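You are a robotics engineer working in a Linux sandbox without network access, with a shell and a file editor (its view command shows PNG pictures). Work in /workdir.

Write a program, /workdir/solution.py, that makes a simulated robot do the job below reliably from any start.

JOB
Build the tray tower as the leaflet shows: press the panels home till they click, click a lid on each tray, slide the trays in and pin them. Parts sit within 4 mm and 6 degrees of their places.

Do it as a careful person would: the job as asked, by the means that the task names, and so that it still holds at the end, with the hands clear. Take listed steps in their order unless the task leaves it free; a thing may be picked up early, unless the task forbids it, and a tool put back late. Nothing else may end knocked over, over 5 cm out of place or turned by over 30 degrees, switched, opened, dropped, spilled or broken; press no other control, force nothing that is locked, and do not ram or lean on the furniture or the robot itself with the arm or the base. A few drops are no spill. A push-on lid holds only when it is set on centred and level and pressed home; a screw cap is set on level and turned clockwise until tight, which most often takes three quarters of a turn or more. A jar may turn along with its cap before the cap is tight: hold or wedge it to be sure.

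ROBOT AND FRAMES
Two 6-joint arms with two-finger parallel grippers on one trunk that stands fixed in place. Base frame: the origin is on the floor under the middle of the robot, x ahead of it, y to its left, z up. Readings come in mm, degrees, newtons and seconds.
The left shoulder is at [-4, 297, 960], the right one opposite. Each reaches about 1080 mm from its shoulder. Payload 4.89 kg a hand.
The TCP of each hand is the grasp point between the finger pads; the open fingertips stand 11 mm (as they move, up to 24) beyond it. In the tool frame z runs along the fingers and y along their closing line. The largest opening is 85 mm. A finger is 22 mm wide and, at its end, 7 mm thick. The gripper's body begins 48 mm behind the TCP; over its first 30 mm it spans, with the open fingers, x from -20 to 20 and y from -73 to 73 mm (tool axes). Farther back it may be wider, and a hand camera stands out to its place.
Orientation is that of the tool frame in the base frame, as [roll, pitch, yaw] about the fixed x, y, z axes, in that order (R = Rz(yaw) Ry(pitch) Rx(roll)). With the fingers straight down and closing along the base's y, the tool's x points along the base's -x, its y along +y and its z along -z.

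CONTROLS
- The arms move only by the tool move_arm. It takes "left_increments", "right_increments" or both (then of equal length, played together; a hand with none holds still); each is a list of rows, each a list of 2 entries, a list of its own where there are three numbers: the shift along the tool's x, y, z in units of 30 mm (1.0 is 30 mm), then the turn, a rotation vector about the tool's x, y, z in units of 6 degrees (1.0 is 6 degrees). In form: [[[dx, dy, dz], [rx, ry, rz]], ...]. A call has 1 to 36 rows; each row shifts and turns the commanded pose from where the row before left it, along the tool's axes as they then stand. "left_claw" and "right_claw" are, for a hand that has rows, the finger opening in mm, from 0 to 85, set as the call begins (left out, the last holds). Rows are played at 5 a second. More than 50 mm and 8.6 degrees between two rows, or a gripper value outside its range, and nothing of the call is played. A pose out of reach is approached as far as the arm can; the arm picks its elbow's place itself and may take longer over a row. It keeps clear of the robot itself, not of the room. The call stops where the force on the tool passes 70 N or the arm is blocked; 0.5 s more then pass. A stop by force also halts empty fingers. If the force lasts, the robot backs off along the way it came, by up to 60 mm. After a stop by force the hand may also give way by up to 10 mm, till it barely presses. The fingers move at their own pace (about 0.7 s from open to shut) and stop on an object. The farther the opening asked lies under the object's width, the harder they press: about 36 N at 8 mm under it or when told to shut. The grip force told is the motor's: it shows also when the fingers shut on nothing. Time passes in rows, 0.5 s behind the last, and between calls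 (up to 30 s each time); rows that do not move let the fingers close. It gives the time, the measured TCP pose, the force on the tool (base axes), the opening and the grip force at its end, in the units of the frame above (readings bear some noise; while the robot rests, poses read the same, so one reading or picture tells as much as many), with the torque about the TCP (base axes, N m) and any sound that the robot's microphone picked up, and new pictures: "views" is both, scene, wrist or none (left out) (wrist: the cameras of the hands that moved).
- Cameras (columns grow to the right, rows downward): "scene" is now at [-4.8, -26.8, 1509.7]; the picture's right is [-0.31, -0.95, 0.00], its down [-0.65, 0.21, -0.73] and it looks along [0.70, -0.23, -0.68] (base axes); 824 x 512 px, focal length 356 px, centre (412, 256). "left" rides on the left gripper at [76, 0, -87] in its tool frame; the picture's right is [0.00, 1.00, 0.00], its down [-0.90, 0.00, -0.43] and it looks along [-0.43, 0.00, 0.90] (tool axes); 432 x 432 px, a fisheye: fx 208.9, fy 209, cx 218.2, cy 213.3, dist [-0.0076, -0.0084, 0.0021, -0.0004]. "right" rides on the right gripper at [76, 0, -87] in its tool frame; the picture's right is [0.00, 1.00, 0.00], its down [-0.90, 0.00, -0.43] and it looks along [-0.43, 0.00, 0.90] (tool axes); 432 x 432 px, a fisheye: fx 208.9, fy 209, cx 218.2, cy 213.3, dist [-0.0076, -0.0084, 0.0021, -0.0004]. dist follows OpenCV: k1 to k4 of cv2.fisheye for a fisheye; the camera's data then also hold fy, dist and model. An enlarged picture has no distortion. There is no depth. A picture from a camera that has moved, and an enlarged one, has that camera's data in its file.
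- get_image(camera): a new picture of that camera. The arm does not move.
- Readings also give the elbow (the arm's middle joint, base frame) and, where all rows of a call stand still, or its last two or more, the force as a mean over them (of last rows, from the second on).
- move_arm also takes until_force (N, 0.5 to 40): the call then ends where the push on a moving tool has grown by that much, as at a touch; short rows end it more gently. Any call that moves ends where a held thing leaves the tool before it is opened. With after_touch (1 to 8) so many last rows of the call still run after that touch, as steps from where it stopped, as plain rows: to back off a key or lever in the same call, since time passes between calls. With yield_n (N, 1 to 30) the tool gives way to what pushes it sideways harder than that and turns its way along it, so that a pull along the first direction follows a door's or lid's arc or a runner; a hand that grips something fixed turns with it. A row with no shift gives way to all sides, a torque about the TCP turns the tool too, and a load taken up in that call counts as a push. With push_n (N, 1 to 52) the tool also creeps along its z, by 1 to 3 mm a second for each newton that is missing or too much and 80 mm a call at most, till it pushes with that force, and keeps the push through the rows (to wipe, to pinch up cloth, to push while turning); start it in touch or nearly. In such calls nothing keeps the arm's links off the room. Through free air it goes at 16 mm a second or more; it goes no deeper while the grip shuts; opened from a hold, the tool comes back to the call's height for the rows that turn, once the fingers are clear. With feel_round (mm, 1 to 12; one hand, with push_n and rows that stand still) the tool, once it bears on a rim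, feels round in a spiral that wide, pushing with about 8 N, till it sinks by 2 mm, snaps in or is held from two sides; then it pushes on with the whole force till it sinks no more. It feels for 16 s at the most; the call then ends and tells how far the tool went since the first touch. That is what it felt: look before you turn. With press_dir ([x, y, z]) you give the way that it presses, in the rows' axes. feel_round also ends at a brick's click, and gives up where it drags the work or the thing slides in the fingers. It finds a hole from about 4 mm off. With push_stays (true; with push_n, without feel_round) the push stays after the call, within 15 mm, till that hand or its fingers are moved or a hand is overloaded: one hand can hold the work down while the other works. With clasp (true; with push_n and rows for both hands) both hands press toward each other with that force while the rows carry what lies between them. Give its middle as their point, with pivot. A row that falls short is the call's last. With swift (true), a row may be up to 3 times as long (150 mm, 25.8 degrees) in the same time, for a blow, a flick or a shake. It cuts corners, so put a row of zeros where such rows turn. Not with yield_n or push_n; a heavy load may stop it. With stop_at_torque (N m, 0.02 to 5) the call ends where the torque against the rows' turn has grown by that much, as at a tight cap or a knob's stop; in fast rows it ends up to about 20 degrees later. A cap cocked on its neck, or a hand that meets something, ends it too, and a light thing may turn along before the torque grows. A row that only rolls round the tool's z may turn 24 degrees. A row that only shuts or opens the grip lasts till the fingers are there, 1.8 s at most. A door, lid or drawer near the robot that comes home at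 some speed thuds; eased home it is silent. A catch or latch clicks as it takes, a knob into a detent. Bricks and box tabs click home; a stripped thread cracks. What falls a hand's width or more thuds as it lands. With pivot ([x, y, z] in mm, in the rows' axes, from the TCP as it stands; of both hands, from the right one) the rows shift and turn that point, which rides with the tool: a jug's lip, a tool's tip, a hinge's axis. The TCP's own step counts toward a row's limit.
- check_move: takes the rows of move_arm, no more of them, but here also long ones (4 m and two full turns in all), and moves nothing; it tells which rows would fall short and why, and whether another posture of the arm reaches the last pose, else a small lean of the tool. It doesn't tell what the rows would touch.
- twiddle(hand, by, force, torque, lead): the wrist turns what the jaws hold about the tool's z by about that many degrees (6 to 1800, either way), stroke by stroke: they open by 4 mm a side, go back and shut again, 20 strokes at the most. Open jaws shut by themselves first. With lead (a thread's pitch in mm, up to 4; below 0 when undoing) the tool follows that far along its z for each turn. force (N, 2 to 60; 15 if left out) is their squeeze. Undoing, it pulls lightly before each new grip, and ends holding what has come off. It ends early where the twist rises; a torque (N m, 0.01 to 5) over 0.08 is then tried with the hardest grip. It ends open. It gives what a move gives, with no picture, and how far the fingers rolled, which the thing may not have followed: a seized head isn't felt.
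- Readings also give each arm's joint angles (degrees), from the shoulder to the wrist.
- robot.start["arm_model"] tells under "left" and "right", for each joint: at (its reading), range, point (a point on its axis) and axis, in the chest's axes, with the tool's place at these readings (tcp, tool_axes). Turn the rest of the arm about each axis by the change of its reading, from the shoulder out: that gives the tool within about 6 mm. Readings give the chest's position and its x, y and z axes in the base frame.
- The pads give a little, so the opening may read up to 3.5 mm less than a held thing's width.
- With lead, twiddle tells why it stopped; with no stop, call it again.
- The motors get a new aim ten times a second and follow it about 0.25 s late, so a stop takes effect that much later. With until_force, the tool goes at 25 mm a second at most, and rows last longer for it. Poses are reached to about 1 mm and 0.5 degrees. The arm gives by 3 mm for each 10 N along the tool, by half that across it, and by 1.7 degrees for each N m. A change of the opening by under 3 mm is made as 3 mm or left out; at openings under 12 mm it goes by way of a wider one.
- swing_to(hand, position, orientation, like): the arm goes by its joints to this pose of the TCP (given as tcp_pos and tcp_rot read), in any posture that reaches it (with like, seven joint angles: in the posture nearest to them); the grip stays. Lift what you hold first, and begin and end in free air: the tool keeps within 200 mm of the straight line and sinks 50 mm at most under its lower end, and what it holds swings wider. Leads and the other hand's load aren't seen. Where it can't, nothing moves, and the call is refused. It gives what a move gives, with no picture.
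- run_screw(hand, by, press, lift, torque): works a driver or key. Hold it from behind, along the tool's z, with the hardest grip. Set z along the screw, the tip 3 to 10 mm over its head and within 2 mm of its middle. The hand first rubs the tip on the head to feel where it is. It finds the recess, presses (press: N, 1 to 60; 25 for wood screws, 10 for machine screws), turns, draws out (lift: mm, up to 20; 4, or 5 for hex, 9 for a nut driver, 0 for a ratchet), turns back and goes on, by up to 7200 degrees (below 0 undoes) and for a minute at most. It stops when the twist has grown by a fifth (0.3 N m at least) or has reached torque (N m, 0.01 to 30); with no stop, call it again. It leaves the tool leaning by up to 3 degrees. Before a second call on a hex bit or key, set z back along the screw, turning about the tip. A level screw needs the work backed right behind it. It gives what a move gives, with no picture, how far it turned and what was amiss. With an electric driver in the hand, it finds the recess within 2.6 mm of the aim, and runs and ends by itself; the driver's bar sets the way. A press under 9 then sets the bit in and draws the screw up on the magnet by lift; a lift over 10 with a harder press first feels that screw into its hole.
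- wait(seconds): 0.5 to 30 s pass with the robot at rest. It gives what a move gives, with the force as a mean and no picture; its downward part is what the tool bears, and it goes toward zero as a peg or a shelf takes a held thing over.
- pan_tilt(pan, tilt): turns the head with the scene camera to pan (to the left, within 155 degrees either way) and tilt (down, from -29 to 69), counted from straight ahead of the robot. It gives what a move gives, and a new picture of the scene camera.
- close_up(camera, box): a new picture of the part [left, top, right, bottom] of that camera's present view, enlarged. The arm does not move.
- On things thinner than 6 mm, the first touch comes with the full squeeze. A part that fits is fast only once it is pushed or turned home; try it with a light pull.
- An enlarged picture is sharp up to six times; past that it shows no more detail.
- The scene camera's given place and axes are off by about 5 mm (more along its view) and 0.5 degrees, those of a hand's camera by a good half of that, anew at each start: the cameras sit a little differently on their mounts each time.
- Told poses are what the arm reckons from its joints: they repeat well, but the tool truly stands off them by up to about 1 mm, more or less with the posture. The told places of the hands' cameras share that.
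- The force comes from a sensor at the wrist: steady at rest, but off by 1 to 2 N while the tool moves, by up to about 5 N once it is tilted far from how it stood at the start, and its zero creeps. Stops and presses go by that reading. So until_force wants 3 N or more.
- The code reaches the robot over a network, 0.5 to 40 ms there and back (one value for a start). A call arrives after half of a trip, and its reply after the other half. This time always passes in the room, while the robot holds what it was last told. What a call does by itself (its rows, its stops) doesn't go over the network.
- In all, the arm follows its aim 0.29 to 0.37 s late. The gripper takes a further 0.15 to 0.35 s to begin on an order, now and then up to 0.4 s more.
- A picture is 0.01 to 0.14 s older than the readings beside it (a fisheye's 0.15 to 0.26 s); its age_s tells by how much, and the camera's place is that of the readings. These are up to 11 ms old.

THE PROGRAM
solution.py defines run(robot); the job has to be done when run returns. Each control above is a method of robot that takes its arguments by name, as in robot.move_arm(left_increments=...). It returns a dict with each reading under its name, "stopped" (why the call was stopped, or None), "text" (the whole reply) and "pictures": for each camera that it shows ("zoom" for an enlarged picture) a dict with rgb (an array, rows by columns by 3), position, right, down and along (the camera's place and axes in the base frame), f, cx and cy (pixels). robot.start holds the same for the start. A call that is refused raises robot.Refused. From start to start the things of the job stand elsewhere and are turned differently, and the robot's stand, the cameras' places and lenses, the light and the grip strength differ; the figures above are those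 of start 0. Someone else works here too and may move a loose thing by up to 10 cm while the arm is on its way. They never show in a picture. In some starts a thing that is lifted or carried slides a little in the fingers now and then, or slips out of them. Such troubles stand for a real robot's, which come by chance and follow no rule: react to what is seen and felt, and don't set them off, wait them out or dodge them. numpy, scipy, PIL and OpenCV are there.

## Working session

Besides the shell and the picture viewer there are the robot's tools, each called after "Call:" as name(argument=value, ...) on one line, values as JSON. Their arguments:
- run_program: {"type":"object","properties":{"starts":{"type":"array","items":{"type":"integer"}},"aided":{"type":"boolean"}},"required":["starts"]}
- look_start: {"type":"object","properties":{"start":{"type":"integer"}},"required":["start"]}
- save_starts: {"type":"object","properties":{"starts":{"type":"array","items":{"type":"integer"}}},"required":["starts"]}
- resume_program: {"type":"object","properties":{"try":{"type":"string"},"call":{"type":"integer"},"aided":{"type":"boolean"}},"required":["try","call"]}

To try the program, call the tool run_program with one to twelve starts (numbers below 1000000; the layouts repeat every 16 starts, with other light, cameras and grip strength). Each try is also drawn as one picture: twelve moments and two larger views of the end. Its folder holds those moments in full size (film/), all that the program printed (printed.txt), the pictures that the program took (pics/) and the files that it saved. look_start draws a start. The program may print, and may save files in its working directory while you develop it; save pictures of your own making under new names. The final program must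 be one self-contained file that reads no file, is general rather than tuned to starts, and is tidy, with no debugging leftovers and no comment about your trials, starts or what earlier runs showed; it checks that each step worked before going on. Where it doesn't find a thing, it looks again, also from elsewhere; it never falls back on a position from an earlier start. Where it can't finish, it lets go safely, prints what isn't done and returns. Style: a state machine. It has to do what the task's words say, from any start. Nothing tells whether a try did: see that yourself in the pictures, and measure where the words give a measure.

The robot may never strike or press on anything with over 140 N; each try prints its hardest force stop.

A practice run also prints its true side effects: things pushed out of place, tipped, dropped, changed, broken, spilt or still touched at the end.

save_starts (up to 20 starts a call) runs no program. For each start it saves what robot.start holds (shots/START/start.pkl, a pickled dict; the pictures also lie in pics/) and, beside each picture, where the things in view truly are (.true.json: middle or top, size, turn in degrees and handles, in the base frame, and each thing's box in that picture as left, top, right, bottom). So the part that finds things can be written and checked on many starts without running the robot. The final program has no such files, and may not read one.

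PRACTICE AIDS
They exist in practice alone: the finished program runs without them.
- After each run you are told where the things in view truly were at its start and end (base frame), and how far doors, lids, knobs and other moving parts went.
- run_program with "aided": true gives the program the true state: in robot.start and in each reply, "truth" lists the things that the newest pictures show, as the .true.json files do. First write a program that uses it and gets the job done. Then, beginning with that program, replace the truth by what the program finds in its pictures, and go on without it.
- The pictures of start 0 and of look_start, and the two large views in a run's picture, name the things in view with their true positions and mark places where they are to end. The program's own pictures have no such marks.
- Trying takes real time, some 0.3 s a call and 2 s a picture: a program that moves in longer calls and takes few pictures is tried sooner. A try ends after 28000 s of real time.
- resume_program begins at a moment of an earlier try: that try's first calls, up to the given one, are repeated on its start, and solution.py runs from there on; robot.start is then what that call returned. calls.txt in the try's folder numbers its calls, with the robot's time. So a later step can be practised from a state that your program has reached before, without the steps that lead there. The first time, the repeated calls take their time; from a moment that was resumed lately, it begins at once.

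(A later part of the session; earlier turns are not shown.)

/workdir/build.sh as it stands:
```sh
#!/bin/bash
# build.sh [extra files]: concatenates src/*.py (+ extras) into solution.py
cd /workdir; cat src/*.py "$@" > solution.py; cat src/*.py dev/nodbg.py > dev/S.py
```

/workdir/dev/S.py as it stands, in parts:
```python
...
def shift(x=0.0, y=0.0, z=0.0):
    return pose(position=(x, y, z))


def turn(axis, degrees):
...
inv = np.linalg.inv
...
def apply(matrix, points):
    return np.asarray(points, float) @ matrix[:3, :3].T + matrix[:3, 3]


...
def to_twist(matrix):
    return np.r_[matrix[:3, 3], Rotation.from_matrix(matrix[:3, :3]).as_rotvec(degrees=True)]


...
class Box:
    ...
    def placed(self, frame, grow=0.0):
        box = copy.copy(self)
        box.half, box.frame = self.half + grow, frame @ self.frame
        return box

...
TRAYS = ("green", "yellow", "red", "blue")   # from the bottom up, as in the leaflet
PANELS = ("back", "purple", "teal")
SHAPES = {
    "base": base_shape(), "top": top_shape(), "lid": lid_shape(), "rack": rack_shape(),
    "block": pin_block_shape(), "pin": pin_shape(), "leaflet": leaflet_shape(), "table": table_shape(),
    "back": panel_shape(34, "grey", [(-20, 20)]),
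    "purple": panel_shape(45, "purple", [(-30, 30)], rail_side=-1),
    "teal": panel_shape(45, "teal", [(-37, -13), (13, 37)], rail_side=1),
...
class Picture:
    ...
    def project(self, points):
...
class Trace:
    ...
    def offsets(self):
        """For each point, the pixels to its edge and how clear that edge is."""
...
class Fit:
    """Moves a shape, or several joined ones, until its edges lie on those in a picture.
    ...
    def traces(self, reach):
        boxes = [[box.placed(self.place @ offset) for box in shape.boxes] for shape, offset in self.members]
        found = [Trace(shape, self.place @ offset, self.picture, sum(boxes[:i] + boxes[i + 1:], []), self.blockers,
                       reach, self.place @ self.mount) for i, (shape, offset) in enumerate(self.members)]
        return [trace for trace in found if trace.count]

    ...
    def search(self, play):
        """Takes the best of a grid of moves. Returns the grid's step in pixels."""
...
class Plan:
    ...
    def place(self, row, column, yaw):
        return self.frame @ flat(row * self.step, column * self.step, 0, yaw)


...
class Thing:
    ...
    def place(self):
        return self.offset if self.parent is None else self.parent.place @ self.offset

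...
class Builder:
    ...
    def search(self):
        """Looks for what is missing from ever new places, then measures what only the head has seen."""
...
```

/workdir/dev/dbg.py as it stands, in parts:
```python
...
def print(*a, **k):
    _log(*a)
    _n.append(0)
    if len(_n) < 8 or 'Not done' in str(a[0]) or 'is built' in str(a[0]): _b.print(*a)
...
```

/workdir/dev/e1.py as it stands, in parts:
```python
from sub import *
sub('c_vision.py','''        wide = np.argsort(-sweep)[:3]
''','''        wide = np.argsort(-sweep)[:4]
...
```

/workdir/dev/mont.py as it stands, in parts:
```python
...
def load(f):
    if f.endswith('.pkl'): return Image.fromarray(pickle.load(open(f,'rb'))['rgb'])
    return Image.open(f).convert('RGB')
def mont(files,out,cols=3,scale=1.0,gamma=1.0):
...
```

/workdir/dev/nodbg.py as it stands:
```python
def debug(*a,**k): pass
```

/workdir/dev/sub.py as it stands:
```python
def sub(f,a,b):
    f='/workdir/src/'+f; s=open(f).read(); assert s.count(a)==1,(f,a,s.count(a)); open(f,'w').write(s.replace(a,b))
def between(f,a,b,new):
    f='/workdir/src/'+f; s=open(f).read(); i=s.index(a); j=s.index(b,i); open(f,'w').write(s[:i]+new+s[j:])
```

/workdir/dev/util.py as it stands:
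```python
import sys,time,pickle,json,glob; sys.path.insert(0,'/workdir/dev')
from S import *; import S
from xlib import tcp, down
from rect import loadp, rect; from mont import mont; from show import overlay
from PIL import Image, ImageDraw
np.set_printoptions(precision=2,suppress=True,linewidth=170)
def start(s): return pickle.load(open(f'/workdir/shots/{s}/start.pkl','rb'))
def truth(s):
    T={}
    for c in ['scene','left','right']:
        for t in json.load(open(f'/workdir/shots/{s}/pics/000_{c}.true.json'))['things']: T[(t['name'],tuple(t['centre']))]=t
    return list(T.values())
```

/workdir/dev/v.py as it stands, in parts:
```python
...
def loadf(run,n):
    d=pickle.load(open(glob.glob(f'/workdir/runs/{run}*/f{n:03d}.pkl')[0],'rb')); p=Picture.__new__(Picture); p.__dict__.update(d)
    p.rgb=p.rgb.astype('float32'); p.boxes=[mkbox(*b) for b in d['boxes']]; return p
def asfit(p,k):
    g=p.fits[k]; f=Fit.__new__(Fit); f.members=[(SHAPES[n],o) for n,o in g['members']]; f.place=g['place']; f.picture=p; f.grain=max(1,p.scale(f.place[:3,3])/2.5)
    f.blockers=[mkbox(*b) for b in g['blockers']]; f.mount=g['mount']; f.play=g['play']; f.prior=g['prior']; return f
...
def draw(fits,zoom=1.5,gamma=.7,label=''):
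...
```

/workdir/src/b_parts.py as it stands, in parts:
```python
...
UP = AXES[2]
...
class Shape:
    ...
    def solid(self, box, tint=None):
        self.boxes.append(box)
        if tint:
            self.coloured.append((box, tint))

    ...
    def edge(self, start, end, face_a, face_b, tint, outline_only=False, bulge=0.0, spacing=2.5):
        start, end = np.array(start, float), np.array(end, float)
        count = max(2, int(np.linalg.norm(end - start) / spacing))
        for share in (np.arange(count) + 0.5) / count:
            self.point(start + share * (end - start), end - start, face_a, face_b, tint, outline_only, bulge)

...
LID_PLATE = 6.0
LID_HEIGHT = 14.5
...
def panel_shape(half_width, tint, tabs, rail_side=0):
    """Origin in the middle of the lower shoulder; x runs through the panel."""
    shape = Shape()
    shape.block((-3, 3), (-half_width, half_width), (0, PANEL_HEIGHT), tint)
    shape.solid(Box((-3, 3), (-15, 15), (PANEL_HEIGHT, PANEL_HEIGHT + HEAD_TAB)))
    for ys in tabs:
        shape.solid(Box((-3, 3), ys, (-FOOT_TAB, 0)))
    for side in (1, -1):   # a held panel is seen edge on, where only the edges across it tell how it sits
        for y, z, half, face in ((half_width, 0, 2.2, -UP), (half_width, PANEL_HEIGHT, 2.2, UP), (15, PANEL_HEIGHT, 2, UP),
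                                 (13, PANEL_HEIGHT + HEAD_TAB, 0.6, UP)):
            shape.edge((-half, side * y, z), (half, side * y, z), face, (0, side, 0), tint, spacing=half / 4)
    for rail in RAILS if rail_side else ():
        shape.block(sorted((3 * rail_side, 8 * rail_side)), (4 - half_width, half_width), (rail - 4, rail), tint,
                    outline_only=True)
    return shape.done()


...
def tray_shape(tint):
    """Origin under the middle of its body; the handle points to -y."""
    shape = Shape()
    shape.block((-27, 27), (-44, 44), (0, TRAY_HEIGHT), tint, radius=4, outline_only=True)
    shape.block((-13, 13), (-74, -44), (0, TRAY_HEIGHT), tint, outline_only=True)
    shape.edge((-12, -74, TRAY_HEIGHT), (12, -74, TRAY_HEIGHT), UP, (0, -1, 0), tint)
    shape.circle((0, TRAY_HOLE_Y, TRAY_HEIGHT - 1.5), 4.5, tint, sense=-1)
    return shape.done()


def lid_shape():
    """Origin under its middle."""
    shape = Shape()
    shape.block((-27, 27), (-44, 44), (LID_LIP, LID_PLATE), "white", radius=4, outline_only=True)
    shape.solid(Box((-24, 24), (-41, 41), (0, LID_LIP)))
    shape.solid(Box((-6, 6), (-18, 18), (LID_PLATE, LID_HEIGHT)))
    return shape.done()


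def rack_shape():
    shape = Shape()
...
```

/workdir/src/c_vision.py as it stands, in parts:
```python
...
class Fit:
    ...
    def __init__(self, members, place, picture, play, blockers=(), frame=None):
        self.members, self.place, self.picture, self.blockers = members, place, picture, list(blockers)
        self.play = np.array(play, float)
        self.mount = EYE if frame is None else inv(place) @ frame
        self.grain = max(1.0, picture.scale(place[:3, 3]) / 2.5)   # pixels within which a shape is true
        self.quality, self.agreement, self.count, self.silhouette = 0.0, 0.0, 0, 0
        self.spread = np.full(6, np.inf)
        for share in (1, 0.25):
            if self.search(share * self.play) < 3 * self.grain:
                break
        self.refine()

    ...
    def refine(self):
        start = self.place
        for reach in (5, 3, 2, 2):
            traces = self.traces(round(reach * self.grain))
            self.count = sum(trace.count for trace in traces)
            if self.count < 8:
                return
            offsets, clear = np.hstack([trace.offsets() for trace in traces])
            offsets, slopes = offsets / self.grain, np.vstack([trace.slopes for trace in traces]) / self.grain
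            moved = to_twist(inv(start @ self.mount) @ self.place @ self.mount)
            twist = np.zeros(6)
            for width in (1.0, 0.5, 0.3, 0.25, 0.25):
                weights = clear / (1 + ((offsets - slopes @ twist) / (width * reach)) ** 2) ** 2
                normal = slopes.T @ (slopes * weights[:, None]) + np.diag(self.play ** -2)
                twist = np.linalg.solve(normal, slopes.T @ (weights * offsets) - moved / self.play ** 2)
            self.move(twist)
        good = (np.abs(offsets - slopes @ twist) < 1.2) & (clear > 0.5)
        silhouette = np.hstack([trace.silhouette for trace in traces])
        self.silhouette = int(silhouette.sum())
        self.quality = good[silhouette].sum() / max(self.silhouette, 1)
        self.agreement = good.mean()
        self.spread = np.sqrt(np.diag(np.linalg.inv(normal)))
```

```bash
cd /workdir/dev; cat > bench.py <<'E'
from v import *
import re
NAMES={'back':'tower back','purple':'purple tower side','teal':'teal tower side','top':'tower top','pin':'locking pin','base':'tower base','lid':'tray lid',**{c:c+' drill tray' for c in TRAYS}}
def cases(runs):
    """first hold after each pick: picture, members, tool, pick offset, truth, blockers"""
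    out=[]
    for run in runs:
        first=None; k=0
        for l in open(f'/workdir/runs/{run}/log.txt'):
            if l.startswith('   move '): mv=l.strip(); first=None; k=0
            if l.startswith('   down') or l.startswith('   slide'): k=9
            if l.startswith('   load ') and 'TRUE' in l and k<2:
                n=int(re.search(r'#(\d+)',l)[1]); p=loadf(run,n); g=p.fits[0]; k+=1
                tool,off=g['held']; first=off if first is None else first
                name=g['name'][1]; kind=name.split()[0]; w=SHAPES[kind].wire; mid=(w.min(0)+w.max(0))/2
                t=min((t for t in g['truth'] if t['name']==NAMES[kind]),key=lambda t:np.linalg.norm(t['centre']-apply(tool@off,mid)))
                bl=[]
                if len(p.fits)>1: h=asfit(p,1); bl=[b.placed(h.place@o,1) for s,o in h.members for b in s.boxes]
                if 'True)' in mv or (run=='017_start45' and kind=='top'): continue
                out.append(dict(run=run[-2:],n=n,p=p,kind=kind,mv=mv,members=[(SHAPES[a],o) for a,o in g['members']],tool=tool,off=first,mid=mid,t=t,bl=bl))
    return out
RUNS=[r.split('/')[-1] for r in sorted(glob.glob('/workdir/runs/017*'))]
def err(c,place): return (c['t']['centre']-apply(place,c['mid']))@c['tool'][:3,:3]
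if __name__=='__main__':
    C=cases(RUNS); print(len(C))
    from collections import defaultdict
    st=defaultdict(list)
    for c in C:
        if c['kind'] in PANELS and np.abs(err(c,c['tool']@c['off'])).max()<2.2:
            f=Fit(c['members'],c['tool']@c['off'],c['p'],(1,.7,1,.4,.5,.4),c['bl'],frame=c['tool'])
            sh=c['members'][0][0]; t=f.traces(6)[0]; o,cl=t.offsets()
            px=c['p'].project(apply(f.place,sh.points)); idx=np.argmin(cdist(t.pixels,px),axis=1); P=sh.points[idx]
            near=np.sign((inv(f.place)[:3,:3]@c['p'].eye+inv(f.place)[:3,3])[1])
            cross=np.abs(sh.tangents[idx][:,0])>.9
            sc=np.linalg.norm(t.slopes[:,[0,2]],axis=1)
            for key in {(round(y*near),round(z)) for _,y,z in P[cross]}:
                m=cross&(np.round(P[:,1]*near)==key[0])&(np.round(P[:,2])==key[1])
                k=(c['kind']=='back',)+key; st[k].append((np.median(o[m]/sc[m]),np.mean(cl[m]),np.mean((np.abs(o[m])<1.2*f.grain)&(cl[m]>.5)),m.sum(),sc[m].mean()))
    for k in sorted(st):
        a=np.array(st[k]); print(k,len(a),'off mm med %.2f mad %.2f clear %.2f good %.2f n %.0f px/mm %.1f'%(np.median(a[:,0]),np.median(np.abs(a[:,0]-np.median(a[:,0]))),a[:,1].mean(),a[:,2].mean(),a[:,3].mean(),a[:,4].mean()))
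E
python3 bench.py; python3 - <<'E'
import sys; sys.path.insert(0,'/workdir/dev')
from v import *
ims=[]
for run,n in (('017_start42',13),('017_start46',10),('017_start42',18),('017_start44',19)):
    p=loadf(run,n); f=asfit(p,0); px=np.vstack([t.pixels for t in f.traces(2)]); cx=np.median(px[:,0]); z=2.4
    box=tuple(int(v*z) for v in (cx-40,0,cx+40,432))
    ims+= [draw([f],z).crop(box),Image.fromarray(cv2.resize((255*(p.rgb/255)**.6).astype('uint8'),None,fx=z,fy=z,interpolation=cv2.INTER_CUBIC)).crop(box)]
mont(ims,'/workdir/m0.png',8)
E
```

```text
255
(False, -45, 132) 40 off mm med 0.01 mad 0.01 clear 1.00 good 1.00 n 10 px/mm 3.0
(False, -13, 140) 40 off mm med -0.31 mad 0.04 clear 0.88 good 0.65 n 8 px/mm 3.4
(False, 13, 140) 40 off mm med -0.03 mad 0.04 clear 0.90 good 0.90 n 8 px/mm 3.5
(False, 15, 132) 40 off mm med -0.01 mad 0.06 clear 0.74 good 0.66 n 8 px/mm 3.3
(False, 41, 0) 34 off mm med -0.26 mad 1.90 clear 0.48 good 0.00 n 2 px/mm 1.8
(False, 41, 64) 4 off mm med 0.31 mad 1.07 clear 0.00 good 0.00 n 1 px/mm 2.2
(False, 41, 96) 16 off mm med -0.32 mad 0.88 clear 0.01 good 0.00 n 1 px/mm 2.7
(False, 45, 0) 36 off mm med 0.00 mad 0.01 clear 0.97 good 0.97 n 10 px/mm 1.8
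(False, 45, 100) 4 off mm med 0.00 mad 0.02 clear 1.00 good 0.88 n 2 px/mm 2.9
(False, 45, 132) 40 off mm med -0.02 mad 0.02 clear 1.00 good 1.00 n 10 px/mm 3.8
(True, -34, 132) 13 off mm med 0.03 mad 0.92 clear 0.27 good 0.17 n 9 px/mm 3.3
(True, -13, 140) 17 off mm med -0.31 mad 0.08 clear 0.57 good 0.36 n 8 px/mm 3.4
(True, 13, 140) 17 off mm med -0.01 mad 0.04 clear 0.96 good 0.96 n 8 px/mm 3.7
(True, 15, 132) 17 off mm med 0.02 mad 0.04 clear 0.75 good 0.68 n 8 px/mm 3.5
(True, 34, 0) 17 off mm med -0.01 mad 0.01 clear 0.95 good 0.96 n 10 px/mm 1.9
(True, 34, 132) 17 off mm med 0.01 mad 0.04 clear 0.79 good 0.73 n 10 px/mm 3.8
```

View /workdir/m0.png

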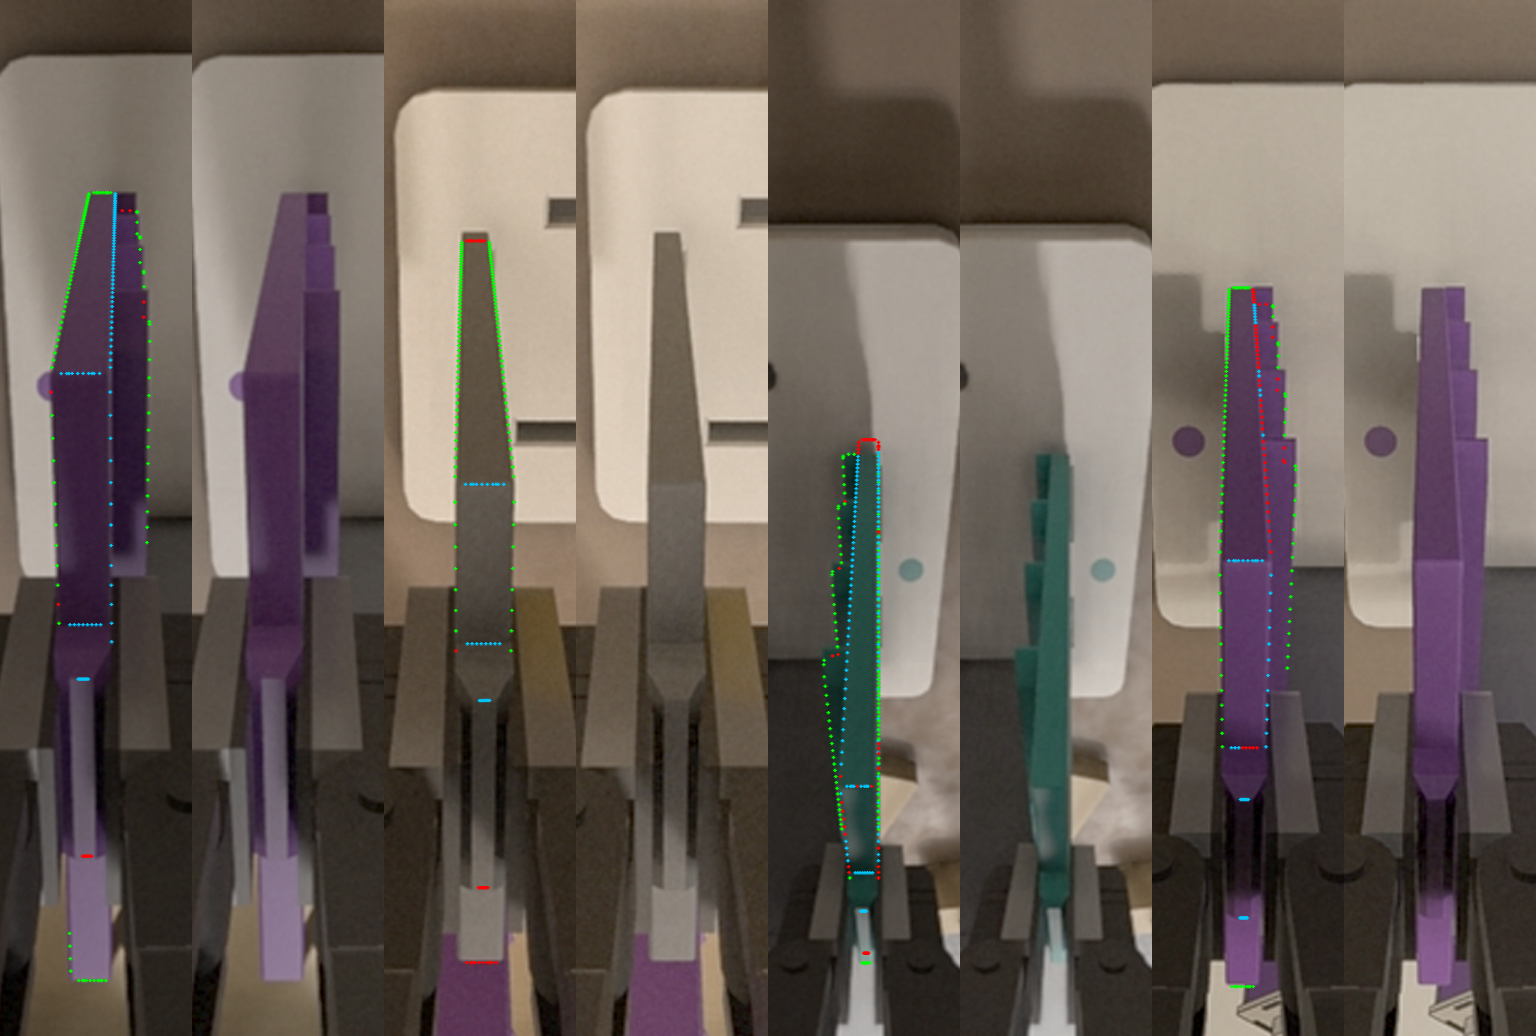

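```bash
cd /workdir/dev; python3 - <<'E'
from bench import *
C=[c for c in cases(RUNS) if c['kind'] in TRAYS and ' 26, 40' in c['mv']]
ims=[]
for c in C[::max(1,len(C)//8)][:8]:
    p=c['p']; f=Fit(c['members'],c['tool']@c['off'],p,(.01,.7,.01,.01,.01,.01),c['bl'],frame=c['tool'])
    px=np.vstack([t.pixels for t in f.traces(2)]); cx=np.median(px[:,0]); y0=px[:,1].min()-15; z=3
    box=tuple(int(v*z) for v in (cx-66,y0,cx+66,y0+170))
    ims.append(draw([f],z,gamma=.8).crop(box)); print(c['run'],c['n'],c['mv'][:50],err(c,f.place).round(1),c['t']['tilt'])
mont(ims,'/workdir/m0.png',4)
E
```

```text
36 30 move green base right (40, 26, 40, 5.0, False) 12. [ 0.5  0.6 -0.7] 0
41 38 move green base right (25, 26, 40, 3.5, False) 11. [-0.1  0.3  1.3] 0
42 50 move yellow base left (15, 26, 40, 2.5, False) 20. [-0.1 -0.8  2.1] 2
43 45 move yellow base right (15, 26, 40, 2.5, False) 17 [0.7 0.2 2.8] 1
44 50 move yellow base right (15, 26, 40, 2.5, False) 23 [ 0.3 -0.7  0.8] 0
46 42 move yellow base right (15, 26, 40, 2.5, False) 17 [-0.7 -0.4  1.4] 0
48 70 move red base right (15, 26, 40, 2.5, False) 26.58 [ 0.3 -0.  -0.3] 1
49 54 move red base left (15, 26, 40, 2.5, False) 21.07  [-0.3  1.2 -0. ] 1
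```

View /workdir/m0.png

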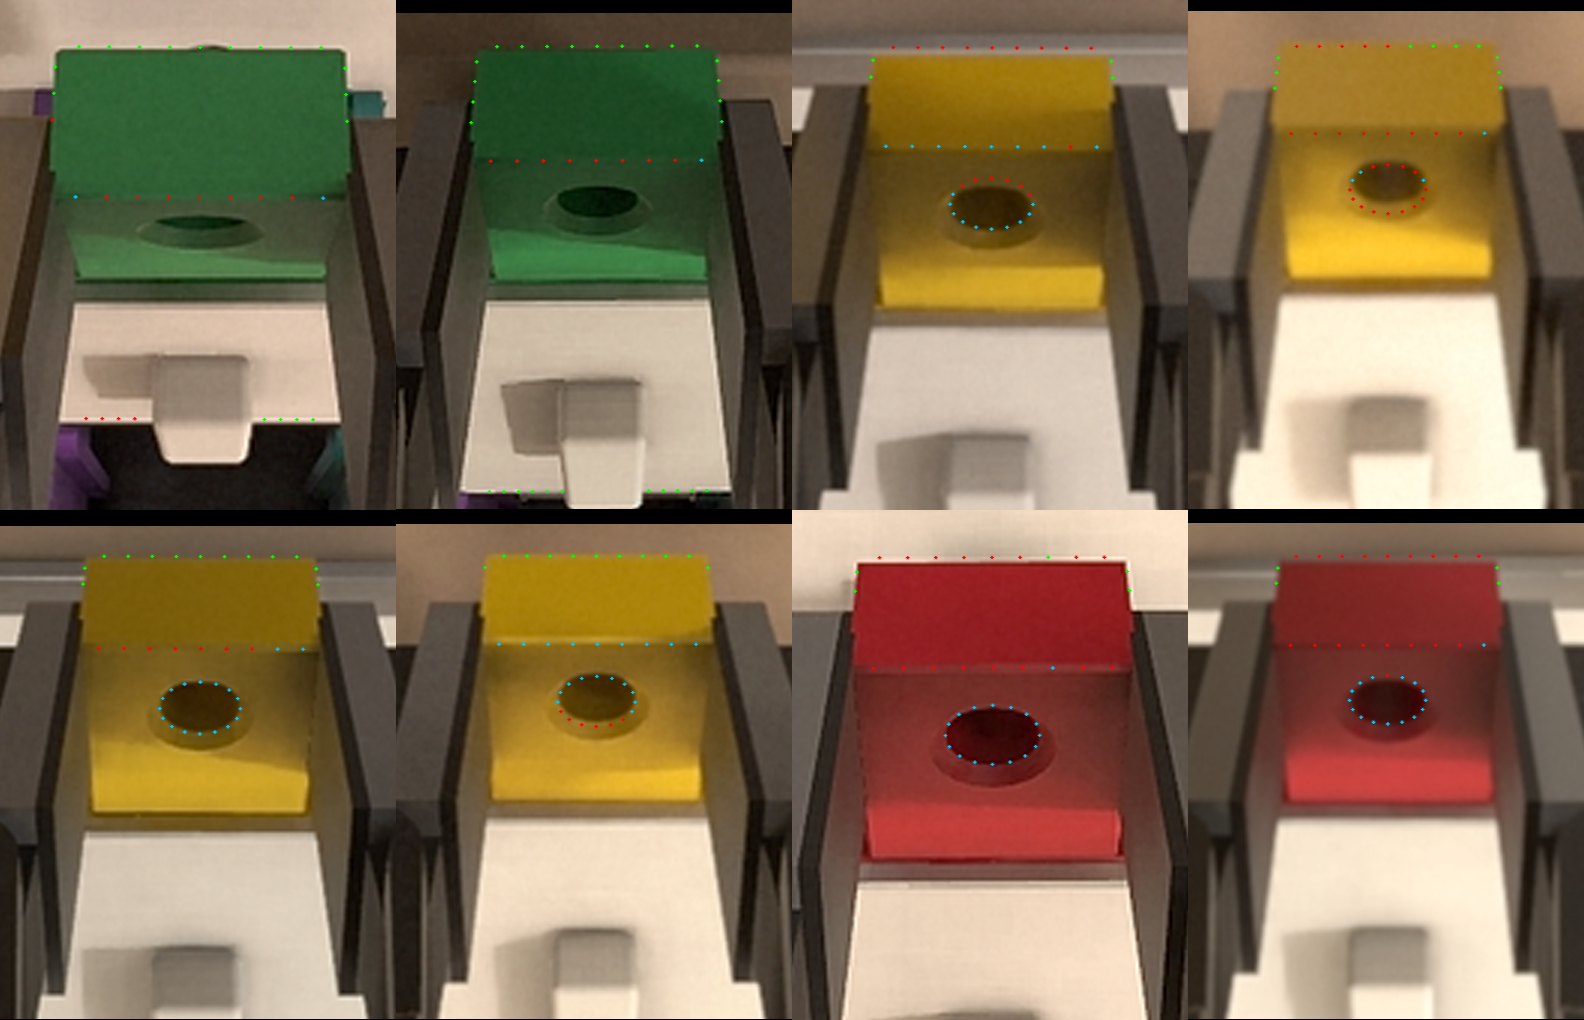

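```bash
cd /workdir/dev; python3 - <<'E'
from sub import *
sub('b_parts.py',"(4 - half_width, half_width), (rail - 4, rail), tint,\n                    outline_only=True)","(-half_width, half_width), (rail - 4, rail), tint,\n                    outline_only=True)")
sub('b_parts.py',"TRAY_HEIGHT - 1.5), 4.5","TRAY_HEIGHT - 2), 4.5")
sub('b_parts.py',"""    shape.solid(Box((-6, 6), (-18, 18), (LID_PLATE, LID_HEIGHT)))
""","""    shape.solid(Box((-6, 6), (-18, 18), (LID_PLATE, LID_HEIGHT)))
    for end in (1, -1):   # what shows of it between the fingers that hold its tray
        for y, half in ((44, 11), (18, 4)):
            shape.edge((-half, end * y, LID_PLATE), (half, end * y, LID_PLATE), UP, (0, end, 0), "white", spacing=half / 3)
""")
sub('c_vision.py',"""        self.agreement = good.mean()
""","""        self.agreement = good.mean()
        weights = np.sum((slopes * self.play)[:, [0, 2]] ** 2, axis=1) if 0 else np.sum(slopes[:, [0, 2]] ** 2, axis=1)
        self.telling = good @ weights / weights.sum()
""")
sub('c_vision.py',"self.quality, self.agreement, self.count, self.silhouette = 0.0, 0.0, 0, 0","self.quality, self.agreement, self.telling, self.count, self.silhouette = 0.0, 0.0, 0.0, 0, 0")
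E
cd ..; ./build.sh dev/dbg.py; cd dev; cat > b2.py <<'E'
from bench import *
from multiprocessing import Pool
C=cases(RUNS)
def slid(c,drop,pivot):
    """move in the tool frame"""
    down=c['tool'][:3,:3].T@(0,0,-1.)
    return shift(*(drop*down*(1,0,1)))@shift(z=10)@turn('y',pivot)@shift(z=-10)
def job(i):
    c=C[i]; rng=np.random.default_rng(i); out=[]
    lever=(c['tool'][:3,:3].T@np.cross(apply(c['tool']@c['off'],c['mid'])-c['tool'][:3,3],(0,0,-1)))[1]
    k=c['kind']; handle=k in TRAYS and ' 26, 40' in c['mv']
    sims=[(0,0),(rng.uniform(0,1.5),np.sign(lever)*rng.uniform(3,8)) if handle else (rng.uniform(3,9),rng.uniform(-2.5,2.5)) if k in PANELS+('pin',) else (rng.uniform(1.5,4),rng.uniform(-2,2))]
    for sim in sims:
        off=inv(slid(c,*sim))@c['off']; r=[]
        for (d,pv),play in [((0,0),(1.5,.7,1.5,.4,1,.4))]+[((d,pv),(2,.7,3,.4,2.5,.4)) for d in (0,5,10,-5,-10) for pv in (0,4,8,-4,-8)]:
            f=Fit(c['members'],c['tool']@slid(c,d,pv)@off,c['p'],play,c['bl'],frame=c['tool'])
            tw=to_twist(shift(z=-10)@inv(c['tool'])@f.place@inv(off)@shift(z=10))
            r.append(dict(start=(d,pv),tw=tw,place=f.place,q=f.quality,a=f.agreement,t=f.telling,n=f.count,s=f.silhouette,e=err(c,f.place),spread=f.spread))
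        out.append(dict(i=i,run=c['run'],n=c['n'],kind='handle' if handle else 'tray' if k in TRAYS else 'side' if k in('purple','teal') else k,sim=sim,lever=lever,down=c['tool'][:3,:3].T@(0,0,-1.),e0=err(c,c['tool']@off),r=r,mv=c['mv']))
    return out
if __name__=='__main__':
    with Pool(2) as P: R=sum(P.map(job,range(len(C))),[])
    pickle.dump(R,open('b2.pkl','wb'))
E
time python3 b2.py
```

```text
real	5m0.957s
user	9m38.842s
sys	0m0.954s
```

```bash
cd /workdir/dev; cat > b3.py <<'E'
import pickle,numpy as np,sys
from collections import defaultdict
np.set_printoptions(precision=2,suppress=True,linewidth=200)
R=pickle.load(open('b2.pkl','rb'))
def choose(c,a,ws,wt,base,gate):
    r=c['r']; f=r[0]
    def sc(x): return a*x['t']+(1-a)*x['a']
    if sc(f)>gate: return f
    def cost(x):
        tw=x['tw'][:3]; d=tw@c['down']; side=np.linalg.norm(tw-d*c['down'])
        wrong=abs(c['lever'])>20 and x['tw'][4]*c['lever']<0
        return ws*(abs(d)*(1 if d>0 else 1.5)+2.5*side)+wt*abs(x['tw'][4])*(3 if wrong else 1)
    return max(r,key=lambda x:sc(x)-cost(x)-(base if x is not f else 0))
def report(*p,show=False):
    S=defaultdict(list)
    for c in R:
        x=choose(c,*p); e=np.linalg.norm(x['e'][[0,2]]); S[c['kind'],c['sim']!=(0,0)].append(e)
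        if show and e>3.2: print(c['run'],c['n'],c['kind'],np.round(c['sim'],1),c['mv'][5:40],'e0',c['e0'].round(1),'e',x['e'].round(1),x['tw'][[0,2,4]].round(1),'t %.2f a %.2f | firm t %.2f a %.2f'%(x['t'],x['a'],c['r'][0]['t'],c['r'][0]['a']))
    print(p,' '.join('%s%s %d/%d'%(k[0],'*' if k[1] else '',np.sum(np.array(v)>3.2),len(v)) for k,v in sorted(S.items())), 'mean %.2f'%np.mean(sum(S.values(),[])))
if __name__=='__main__':
    report(1,0,0,0,-1)
    for a in (1,.6,0):
      for ws,wt in ((.005,.01),(.012,.02)):
        for base,gate in ((.02,.95),(.08,.85)): report(a,ws,wt,base,gate)
    report(1,.005,.01,.02,.95,show=True)
E
python3 b3.py
```

```text
(1, 0, 0, 0, -1) back 3/20 back* 17/20 base 0/3 base* 0/3 handle 1/74 handle* 51/74 lid 0/75 lid* 0/75 pin 0/9 pin* 8/9 side 2/42 side* 31/42 top 0/18 top* 0/18 tray 0/14 tray* 0/14 mean 2.25
(1, 0.005, 0.01, 0.02, 0.95) back 2/20 back* 4/20 base 0/3 base* 0/3 handle 0/74 handle* 6/74 lid 3/75 lid* 0/75 pin 0/9 pin* 0/9 side 0/42 side* 1/42 top 0/18 top* 0/18 tray 0/14 tray* 0/14 mean 1.17
(1, 0.005, 0.01, 0.08, 0.85) back 2/20 back* 4/20 base 0/3 base* 0/3 handle 0/74 handle* 7/74 lid 1/75 lid* 0/75 pin 0/9 pin* 0/9 side 0/42 side* 1/42 top 0/18 top* 0/18 tray 0/14 tray* 0/14 mean 1.15
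(1, 0.012, 0.02, 0.02, 0.95) back 2/20 back* 4/20 base 0/3 base* 0/3 handle 0/74 handle* 4/74 lid 0/75 lid* 0/75 pin 0/9 pin* 0/9 side 0/42 side* 0/42 top 0/18 top* 0/18 tray 0/14 tray* 0/14 mean 1.06
(1, 0.012, 0.02, 0.08, 0.85) back 2/20 back* 4/20 base 0/3 base* 0/3 handle 0/74 handle* 5/74 lid 0/75 lid* 0/75 pin 0/9 pin* 0/9 side 0/42 side* 0/42 top 0/18 top* 0/18 tray 0/14 tray* 0/14 mean 1.09
(0.6, 0.005, 0.01, 0.02, 0.95) back 2/20 back* 4/20 base 0/3 base* 0/3 handle 0/74 handle* 4/74 lid 0/75 lid* 0/75 pin 0/9 pin* 0/9 side 0/42 side* 1/42 top 0/18 top* 0/18 tray 0/14 tray* 0/14 mean 1.06
(0.6, 0.005, 0.01, 0.08, 0.85) back 2/20 back* 4/20 base 0/3 base* 0/3 handle 0/74 handle* 4/74 lid 0/75 lid* 0/75 pin 0/9 pin* 0/9 side 0/42 side* 1/42 top 0/18 top* 0/18 tray 0/14 tray* 0/14 mean 1.06
(0.6, 0.012, 0.02, 0.02, 0.95) back 2/20 back* 3/20 base 0/3 base* 0/3 handle 0/74 handle* 3/74 lid 0/75 lid* 0/75 pin 0/9 pin* 0/9 side 0/42 side* 0/42 top 0/18 top* 0/18 tray 0/14 tray* 0/14 mean 1.00
(0.6, 0.012, 0.02, 0.08, 0.85) back 2/20 back* 4/20 base 0/3 base* 0/3 handle 0/74 handle* 5/74 lid 0/75 lid* 0/75 pin 0/9 pin* 0/9 side 0/42 side* 0/42 top 0/18 top* 0/18 tray 0/14 tray* 0/14 mean 1.05
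(0, 0.005, 0.01, 0.02, 0.95) back 3/20 back* 4/20 base 0/3 base* 0/3 handle 0/74 handle* 3/74 lid 0/75 lid* 0/75 pin 0/9 pin* 1/9 side 2/42 side* 1/42 top 0/18 top* 0/18 tray 0/14 tray* 0/14 mean 1.05
(0, 0.005, 0.01, 0.08, 0.85) back 3/20 back* 8/20 base 0/3 base* 0/3 handle 0/74 handle* 3/74 lid 0/75 lid* 0/75 pin 0/9 pin* 4/9 side 1/42 side* 4/42 top 0/18 top* 0/18 tray 0/14 tray* 0/14 mean 1.15
(0, 0.012, 0.02, 0.02, 0.95) back 3/20 back* 8/20 base 0/3 base* 0/3 handle 0/74 handle* 2/74 lid 0/75 lid* 0/75 pin 0/9 pin* 4/9 side 1/42 side* 2/42 top 0/18 top* 0/18 tray 0/14 tray* 0/14 mean 1.12
(0, 0.012, 0.02, 0.08, 0.85) back 3/20 back* 11/20 base 0/3 base* 0/3 handle 0/74 handle* 2/74 lid 0/75 lid* 0/75 pin 0/9 pin* 6/9 side 2/42 side* 7/42 top 0/18 top* 0/18 tray 0/14 tray* 0/14 mean 1.26
43 10 back [0 0] back base right (0, 6, 24, 0.0, Fal e0 [-0.5  0.6 -2. ] e [ 0.7  0.7 -3.5] [-1.5  1.5  0.3] t 0.53 a 0.65 | firm t 0.53 a 0.65
43 10 back [ 3.3 -0.1] back base right (0, 6, 24, 0.0, Fal e0 [-0.6  0.6  1.3] e [ 0.8  0.7 -3.6] [-1.6  4.9  0.2] t 0.53 a 0.65 | firm t 0.34 a 0.61
43 11 back [0 0] back base right (0, 6, 24, 0.0, Fal e0 [ 0.   0.2 -2.2] e [ 1.3  0.5 -3.8] [-1.7  1.6  0.4] t 0.49 a 0.85 | firm t 0.45 a 0.79
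43 11 back [ 6.7 -1.6] back base right (0, 6, 24, 0.0, Fal e0 [-1.5  0.2  4.5] e [ 1.4  0.4 -4.2] [-1.7  8.7 -1.2] t 0.49 a 0.85 | firm t 0.24 a 0.76
43 37 lid [0 0] lid 2 yellow right (0, 12, 29, 0.0, e0 [ 0.4  0.2 -2.4] e [  3.2   0.2 -12.2] [-0.5 10.  -9.3] t 0.97 a 0.56 | firm t 0.70 a 0.85
46 31 handle [0.4 7.3] green base right (35, 26, 40, 4.5,  e0 [ 3.9 -0.8  6.1] e [-3.5 -0.7 -5.8] [ 7.5 11.9 -0.2] t 0.82 a 0.65 | firm t 0.60 a 0.54
46 32 handle [1.5 6.9] green base right (35, 26, 40, 4.5,  e0 [4.4 0.2 6.4] e [-3.5  0.3 -5.9] [ 8.2 12.8 -0.6] t 0.86 a 0.80 | firm t 0.59 a 0.51
46 64 handle [1.2 7.8] blue base right (10, 26, 40, 2.0, F e0 [1.7 0.2 8.5] e [-0.3  0.3  3.5] [ 0.7 -0.   5.7] t 1.00 a 1.00 | firm t 0.50 a 0.53
48 24 side [ 5.9 -0.9] purple base right (-20, 6, 24, 7.0, e0 [-2.4 -0.5  4.5] e [11.7 -0.4 10.8] [ -1.1  -0.1 -14.3] t 0.96 a 0.95 | firm t 0.53 a 0.75
48 48 handle [0.1 6.6] green base right (35, 26, 40, 4.5,  e0 [4.8 0.4 4.4] e [-3.7  0.6 -4.2] [ 8.8  8.8 -0.4] t 0.93 a 0.88 | firm t 0.39 a 0.41
49 9 back [ 7.7 -0.8] back base left (0, 6, 24, 0.0, Fals e0 [-1.1 -0.7  7.5] e [ 1.3 -0.7  8.5] [-1.2 -1.  -1.2] t 0.32 a 0.74 | firm t 0.25 a 0.76
49 25 lid [0 0] lid 2 green left (0, 12, 29, 0.0, F e0 [ 0.8  0.  -1.1] e [ 2.9 -1.4 -8.4] [-0.3  7.3 -7.2] t 0.82 a 0.54 | firm t 0.68 a 0.81
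49 26 lid [0 0] lid 2 green left (0, 12, 29, 0.0, F e0 [ 0.6  0.1 -1. ] e [ 1.4 -0.6 -4.7] [ 0.1  3.7 -3.4] t 0.75 a 0.64 | firm t 0.68 a 0.84
49 30 handle [1.  6.5] green base left (25, 26, 40, 3.5, F e0 [4.4 0.  6.1] e [ 3.8  0.3 -2. ] [-1.7  4.7  4.7] t 0.78 a 0.65 | firm t 0.48 a 0.43
49 63 handle [1.  6.5] blue base left (10, 26, 40, 2.0, Fa e0 [ 1.8 -0.3 10.1] e [2.7 0.1 6.7] [-1.1  2.7  0.8] t 0.46 a 0.53 | firm t 0.34 a 0.43
50 9 back [8.3 2.1] back base right (10, 6, 24, 1.0, Fa e0 [ 2.7 -0.1  7.3] e [ 4.2 -0.1 21.7] [ -0.3 -14.6  -1.3] t 0.71 a 0.84 | firm t 0.16 a 0.72
(1, 0.005, 0.01, 0.02, 0.95) back 2/20 back* 4/20 base 0/3 base* 0/3 handle 0/74 handle* 6/74 lid 3/75 lid* 0/75 pin 0/9 pin* 0/9 side 0/42 side* 1/42 top 0/18 top* 0/18 tray 0/14 tray* 0/14 mean 1.17
```

```bash
cd /workdir/dev; python3 - <<'E'
from b3 import *
import b3
def mk(wrong,up,side):
    def choose(c,a,ws,wt,base,gate):
        r=c['r']; f=r[0]
        def sc(x): return a*x['t']+(1-a)*x['a']
        if sc(f)>gate: return f
        def cost(x):
            tw=x['tw'][:3]; d=tw@c['down']; s=np.linalg.norm(tw-d*c['down'])
            w=abs(c['lever'])>20 and x['tw'][4]*c['lever']<0
            return ws*(abs(d)*(1 if d>0 else up)+side*s)+wt*abs(x['tw'][4])*(wrong if w else 1)
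        return max(r,key=lambda x:sc(x)-cost(x)-(base if x is not f else 0))
    return choose
for v in ((1,1.5,2.5),(1,1,2.5),(1,1,1)):
    b3.choose=mk(*v); print(v); 
    report(.5,.012,.02,0,.92); report(.5,.015,.025,0,.92)
b3.choose=mk(1,1,2.5)
S=defaultdict(list)
for c in R:
    x=b3.choose(c,.5,.012,.02,0,.92); S[c['kind']].append((x['a'],x['t'],x['n']))
for k,v in S.items(): print(k,np.percentile(v,[0,3,50],axis=0).T)
E
```

```text
(1, 1.5, 2.5)
(0.5, 0.012, 0.02, 0, 0.92) back 2/20 back* 4/20 base 0/3 base* 0/3 handle 0/74 handle* 3/74 lid 0/75 lid* 0/75 pin 0/9 pin* 0/9 side 0/42 side* 1/42 top 0/18 top* 0/18 tray 0/14 tray* 0/14 mean 1.02
(0.5, 0.015, 0.025, 0, 0.92) back 2/20 back* 5/20 base 0/3 base* 0/3 handle 0/74 handle* 3/74 lid 0/75 lid* 0/75 pin 0/9 pin* 0/9 side 0/42 side* 0/42 top 0/18 top* 0/18 tray 0/14 tray* 0/14 mean 1.03
(1, 1, 2.5)
(0.5, 0.012, 0.02, 0, 0.92) back 2/20 back* 4/20 base 0/3 base* 0/3 handle 0/74 handle* 3/74 lid 0/75 lid* 0/75 pin 0/9 pin* 0/9 side 0/42 side* 1/42 top 0/18 top* 0/18 tray 0/14 tray* 0/14 mean 1.02
(0.5, 0.015, 0.025, 0, 0.92) back 2/20 back* 5/20 base 0/3 base* 0/3 handle 0/74 handle* 3/74 lid 0/75 lid* 0/75 pin 0/9 pin* 0/9 side 0/42 side* 0/42 top 0/18 top* 0/18 tray 0/14 tray* 0/14 mean 1.03
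(1, 1, 1)
(0.5, 0.012, 0.02, 0, 0.92) back 2/20 back* 5/20 base 0/3 base* 0/3 handle 0/74 handle* 3/74 lid 0/75 lid* 0/75 pin 0/9 pin* 0/9 side 0/42 side* 2/42 top 0/18 top* 0/18 tray 0/14 tray* 0/14 mean 1.09
(0.5, 0.015, 0.025, 0, 0.92) back 2/20 back* 6/20 base 0/3 base* 0/3 handle 0/74 handle* 3/74 lid 0/75 lid* 0/75 pin 0/9 pin* 0/9 side 0/42 side* 2/42 top 0/18 top* 0/18 tray 0/14 tray* 0/14 mean 1.10
back [[  0.65   0.67   0.86]
 [  0.24   0.33   0.67]
 [157.   157.17 172.5 ]]
side [[  0.56   0.75   0.92]
 [  0.67   0.69   0.88]
 [ 81.    82.   217.  ]]
top [[  0.75   0.79   0.94]
 [  0.6    0.65   0.97]
 [158.   158.   166.  ]]
lid [[ 0.81  0.84  1.  ]
 [ 0.68  0.68  1.  ]
 [48.   60.   83.  ]]
handle [[ 0.47  0.77  0.89]
 [ 0.44  0.66  0.86]
 [40.   46.   55.  ]]
tray [[  0.76   0.77   0.93]
 [  0.79   0.8    0.93]
 [ 85.    87.43 133.  ]]
pin [[ 0.71  0.71  0.82]
 [ 0.94  0.94  0.99]
 [72.   72.   73.  ]]
base [[  0.87   0.87   0.92]
 [  0.9    0.9    0.94]
 [522.   522.   541.  ]]
```

```bash
cd /workdir; wc -l src/*.py; cat build.sh
```

```text
   156 src/a_geometry.py
   231 src/b_parts.py
   198 src/c_vision.py
    86 src/d_arm.py
   164 src/e_survey.py
   395 src/f_motion.py
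   300 src/g_plan.py
   177 src/h_eyes.py
   404 src/i_builder.py
  2111 total
#!/bin/bash
# build.sh [extra files]: concatenates src/*.py (+ extras) into solution.py
cd /workdir; cat src/*.py "$@" > solution.py; cat src/*.py dev/nodbg.py > dev/S.py
```

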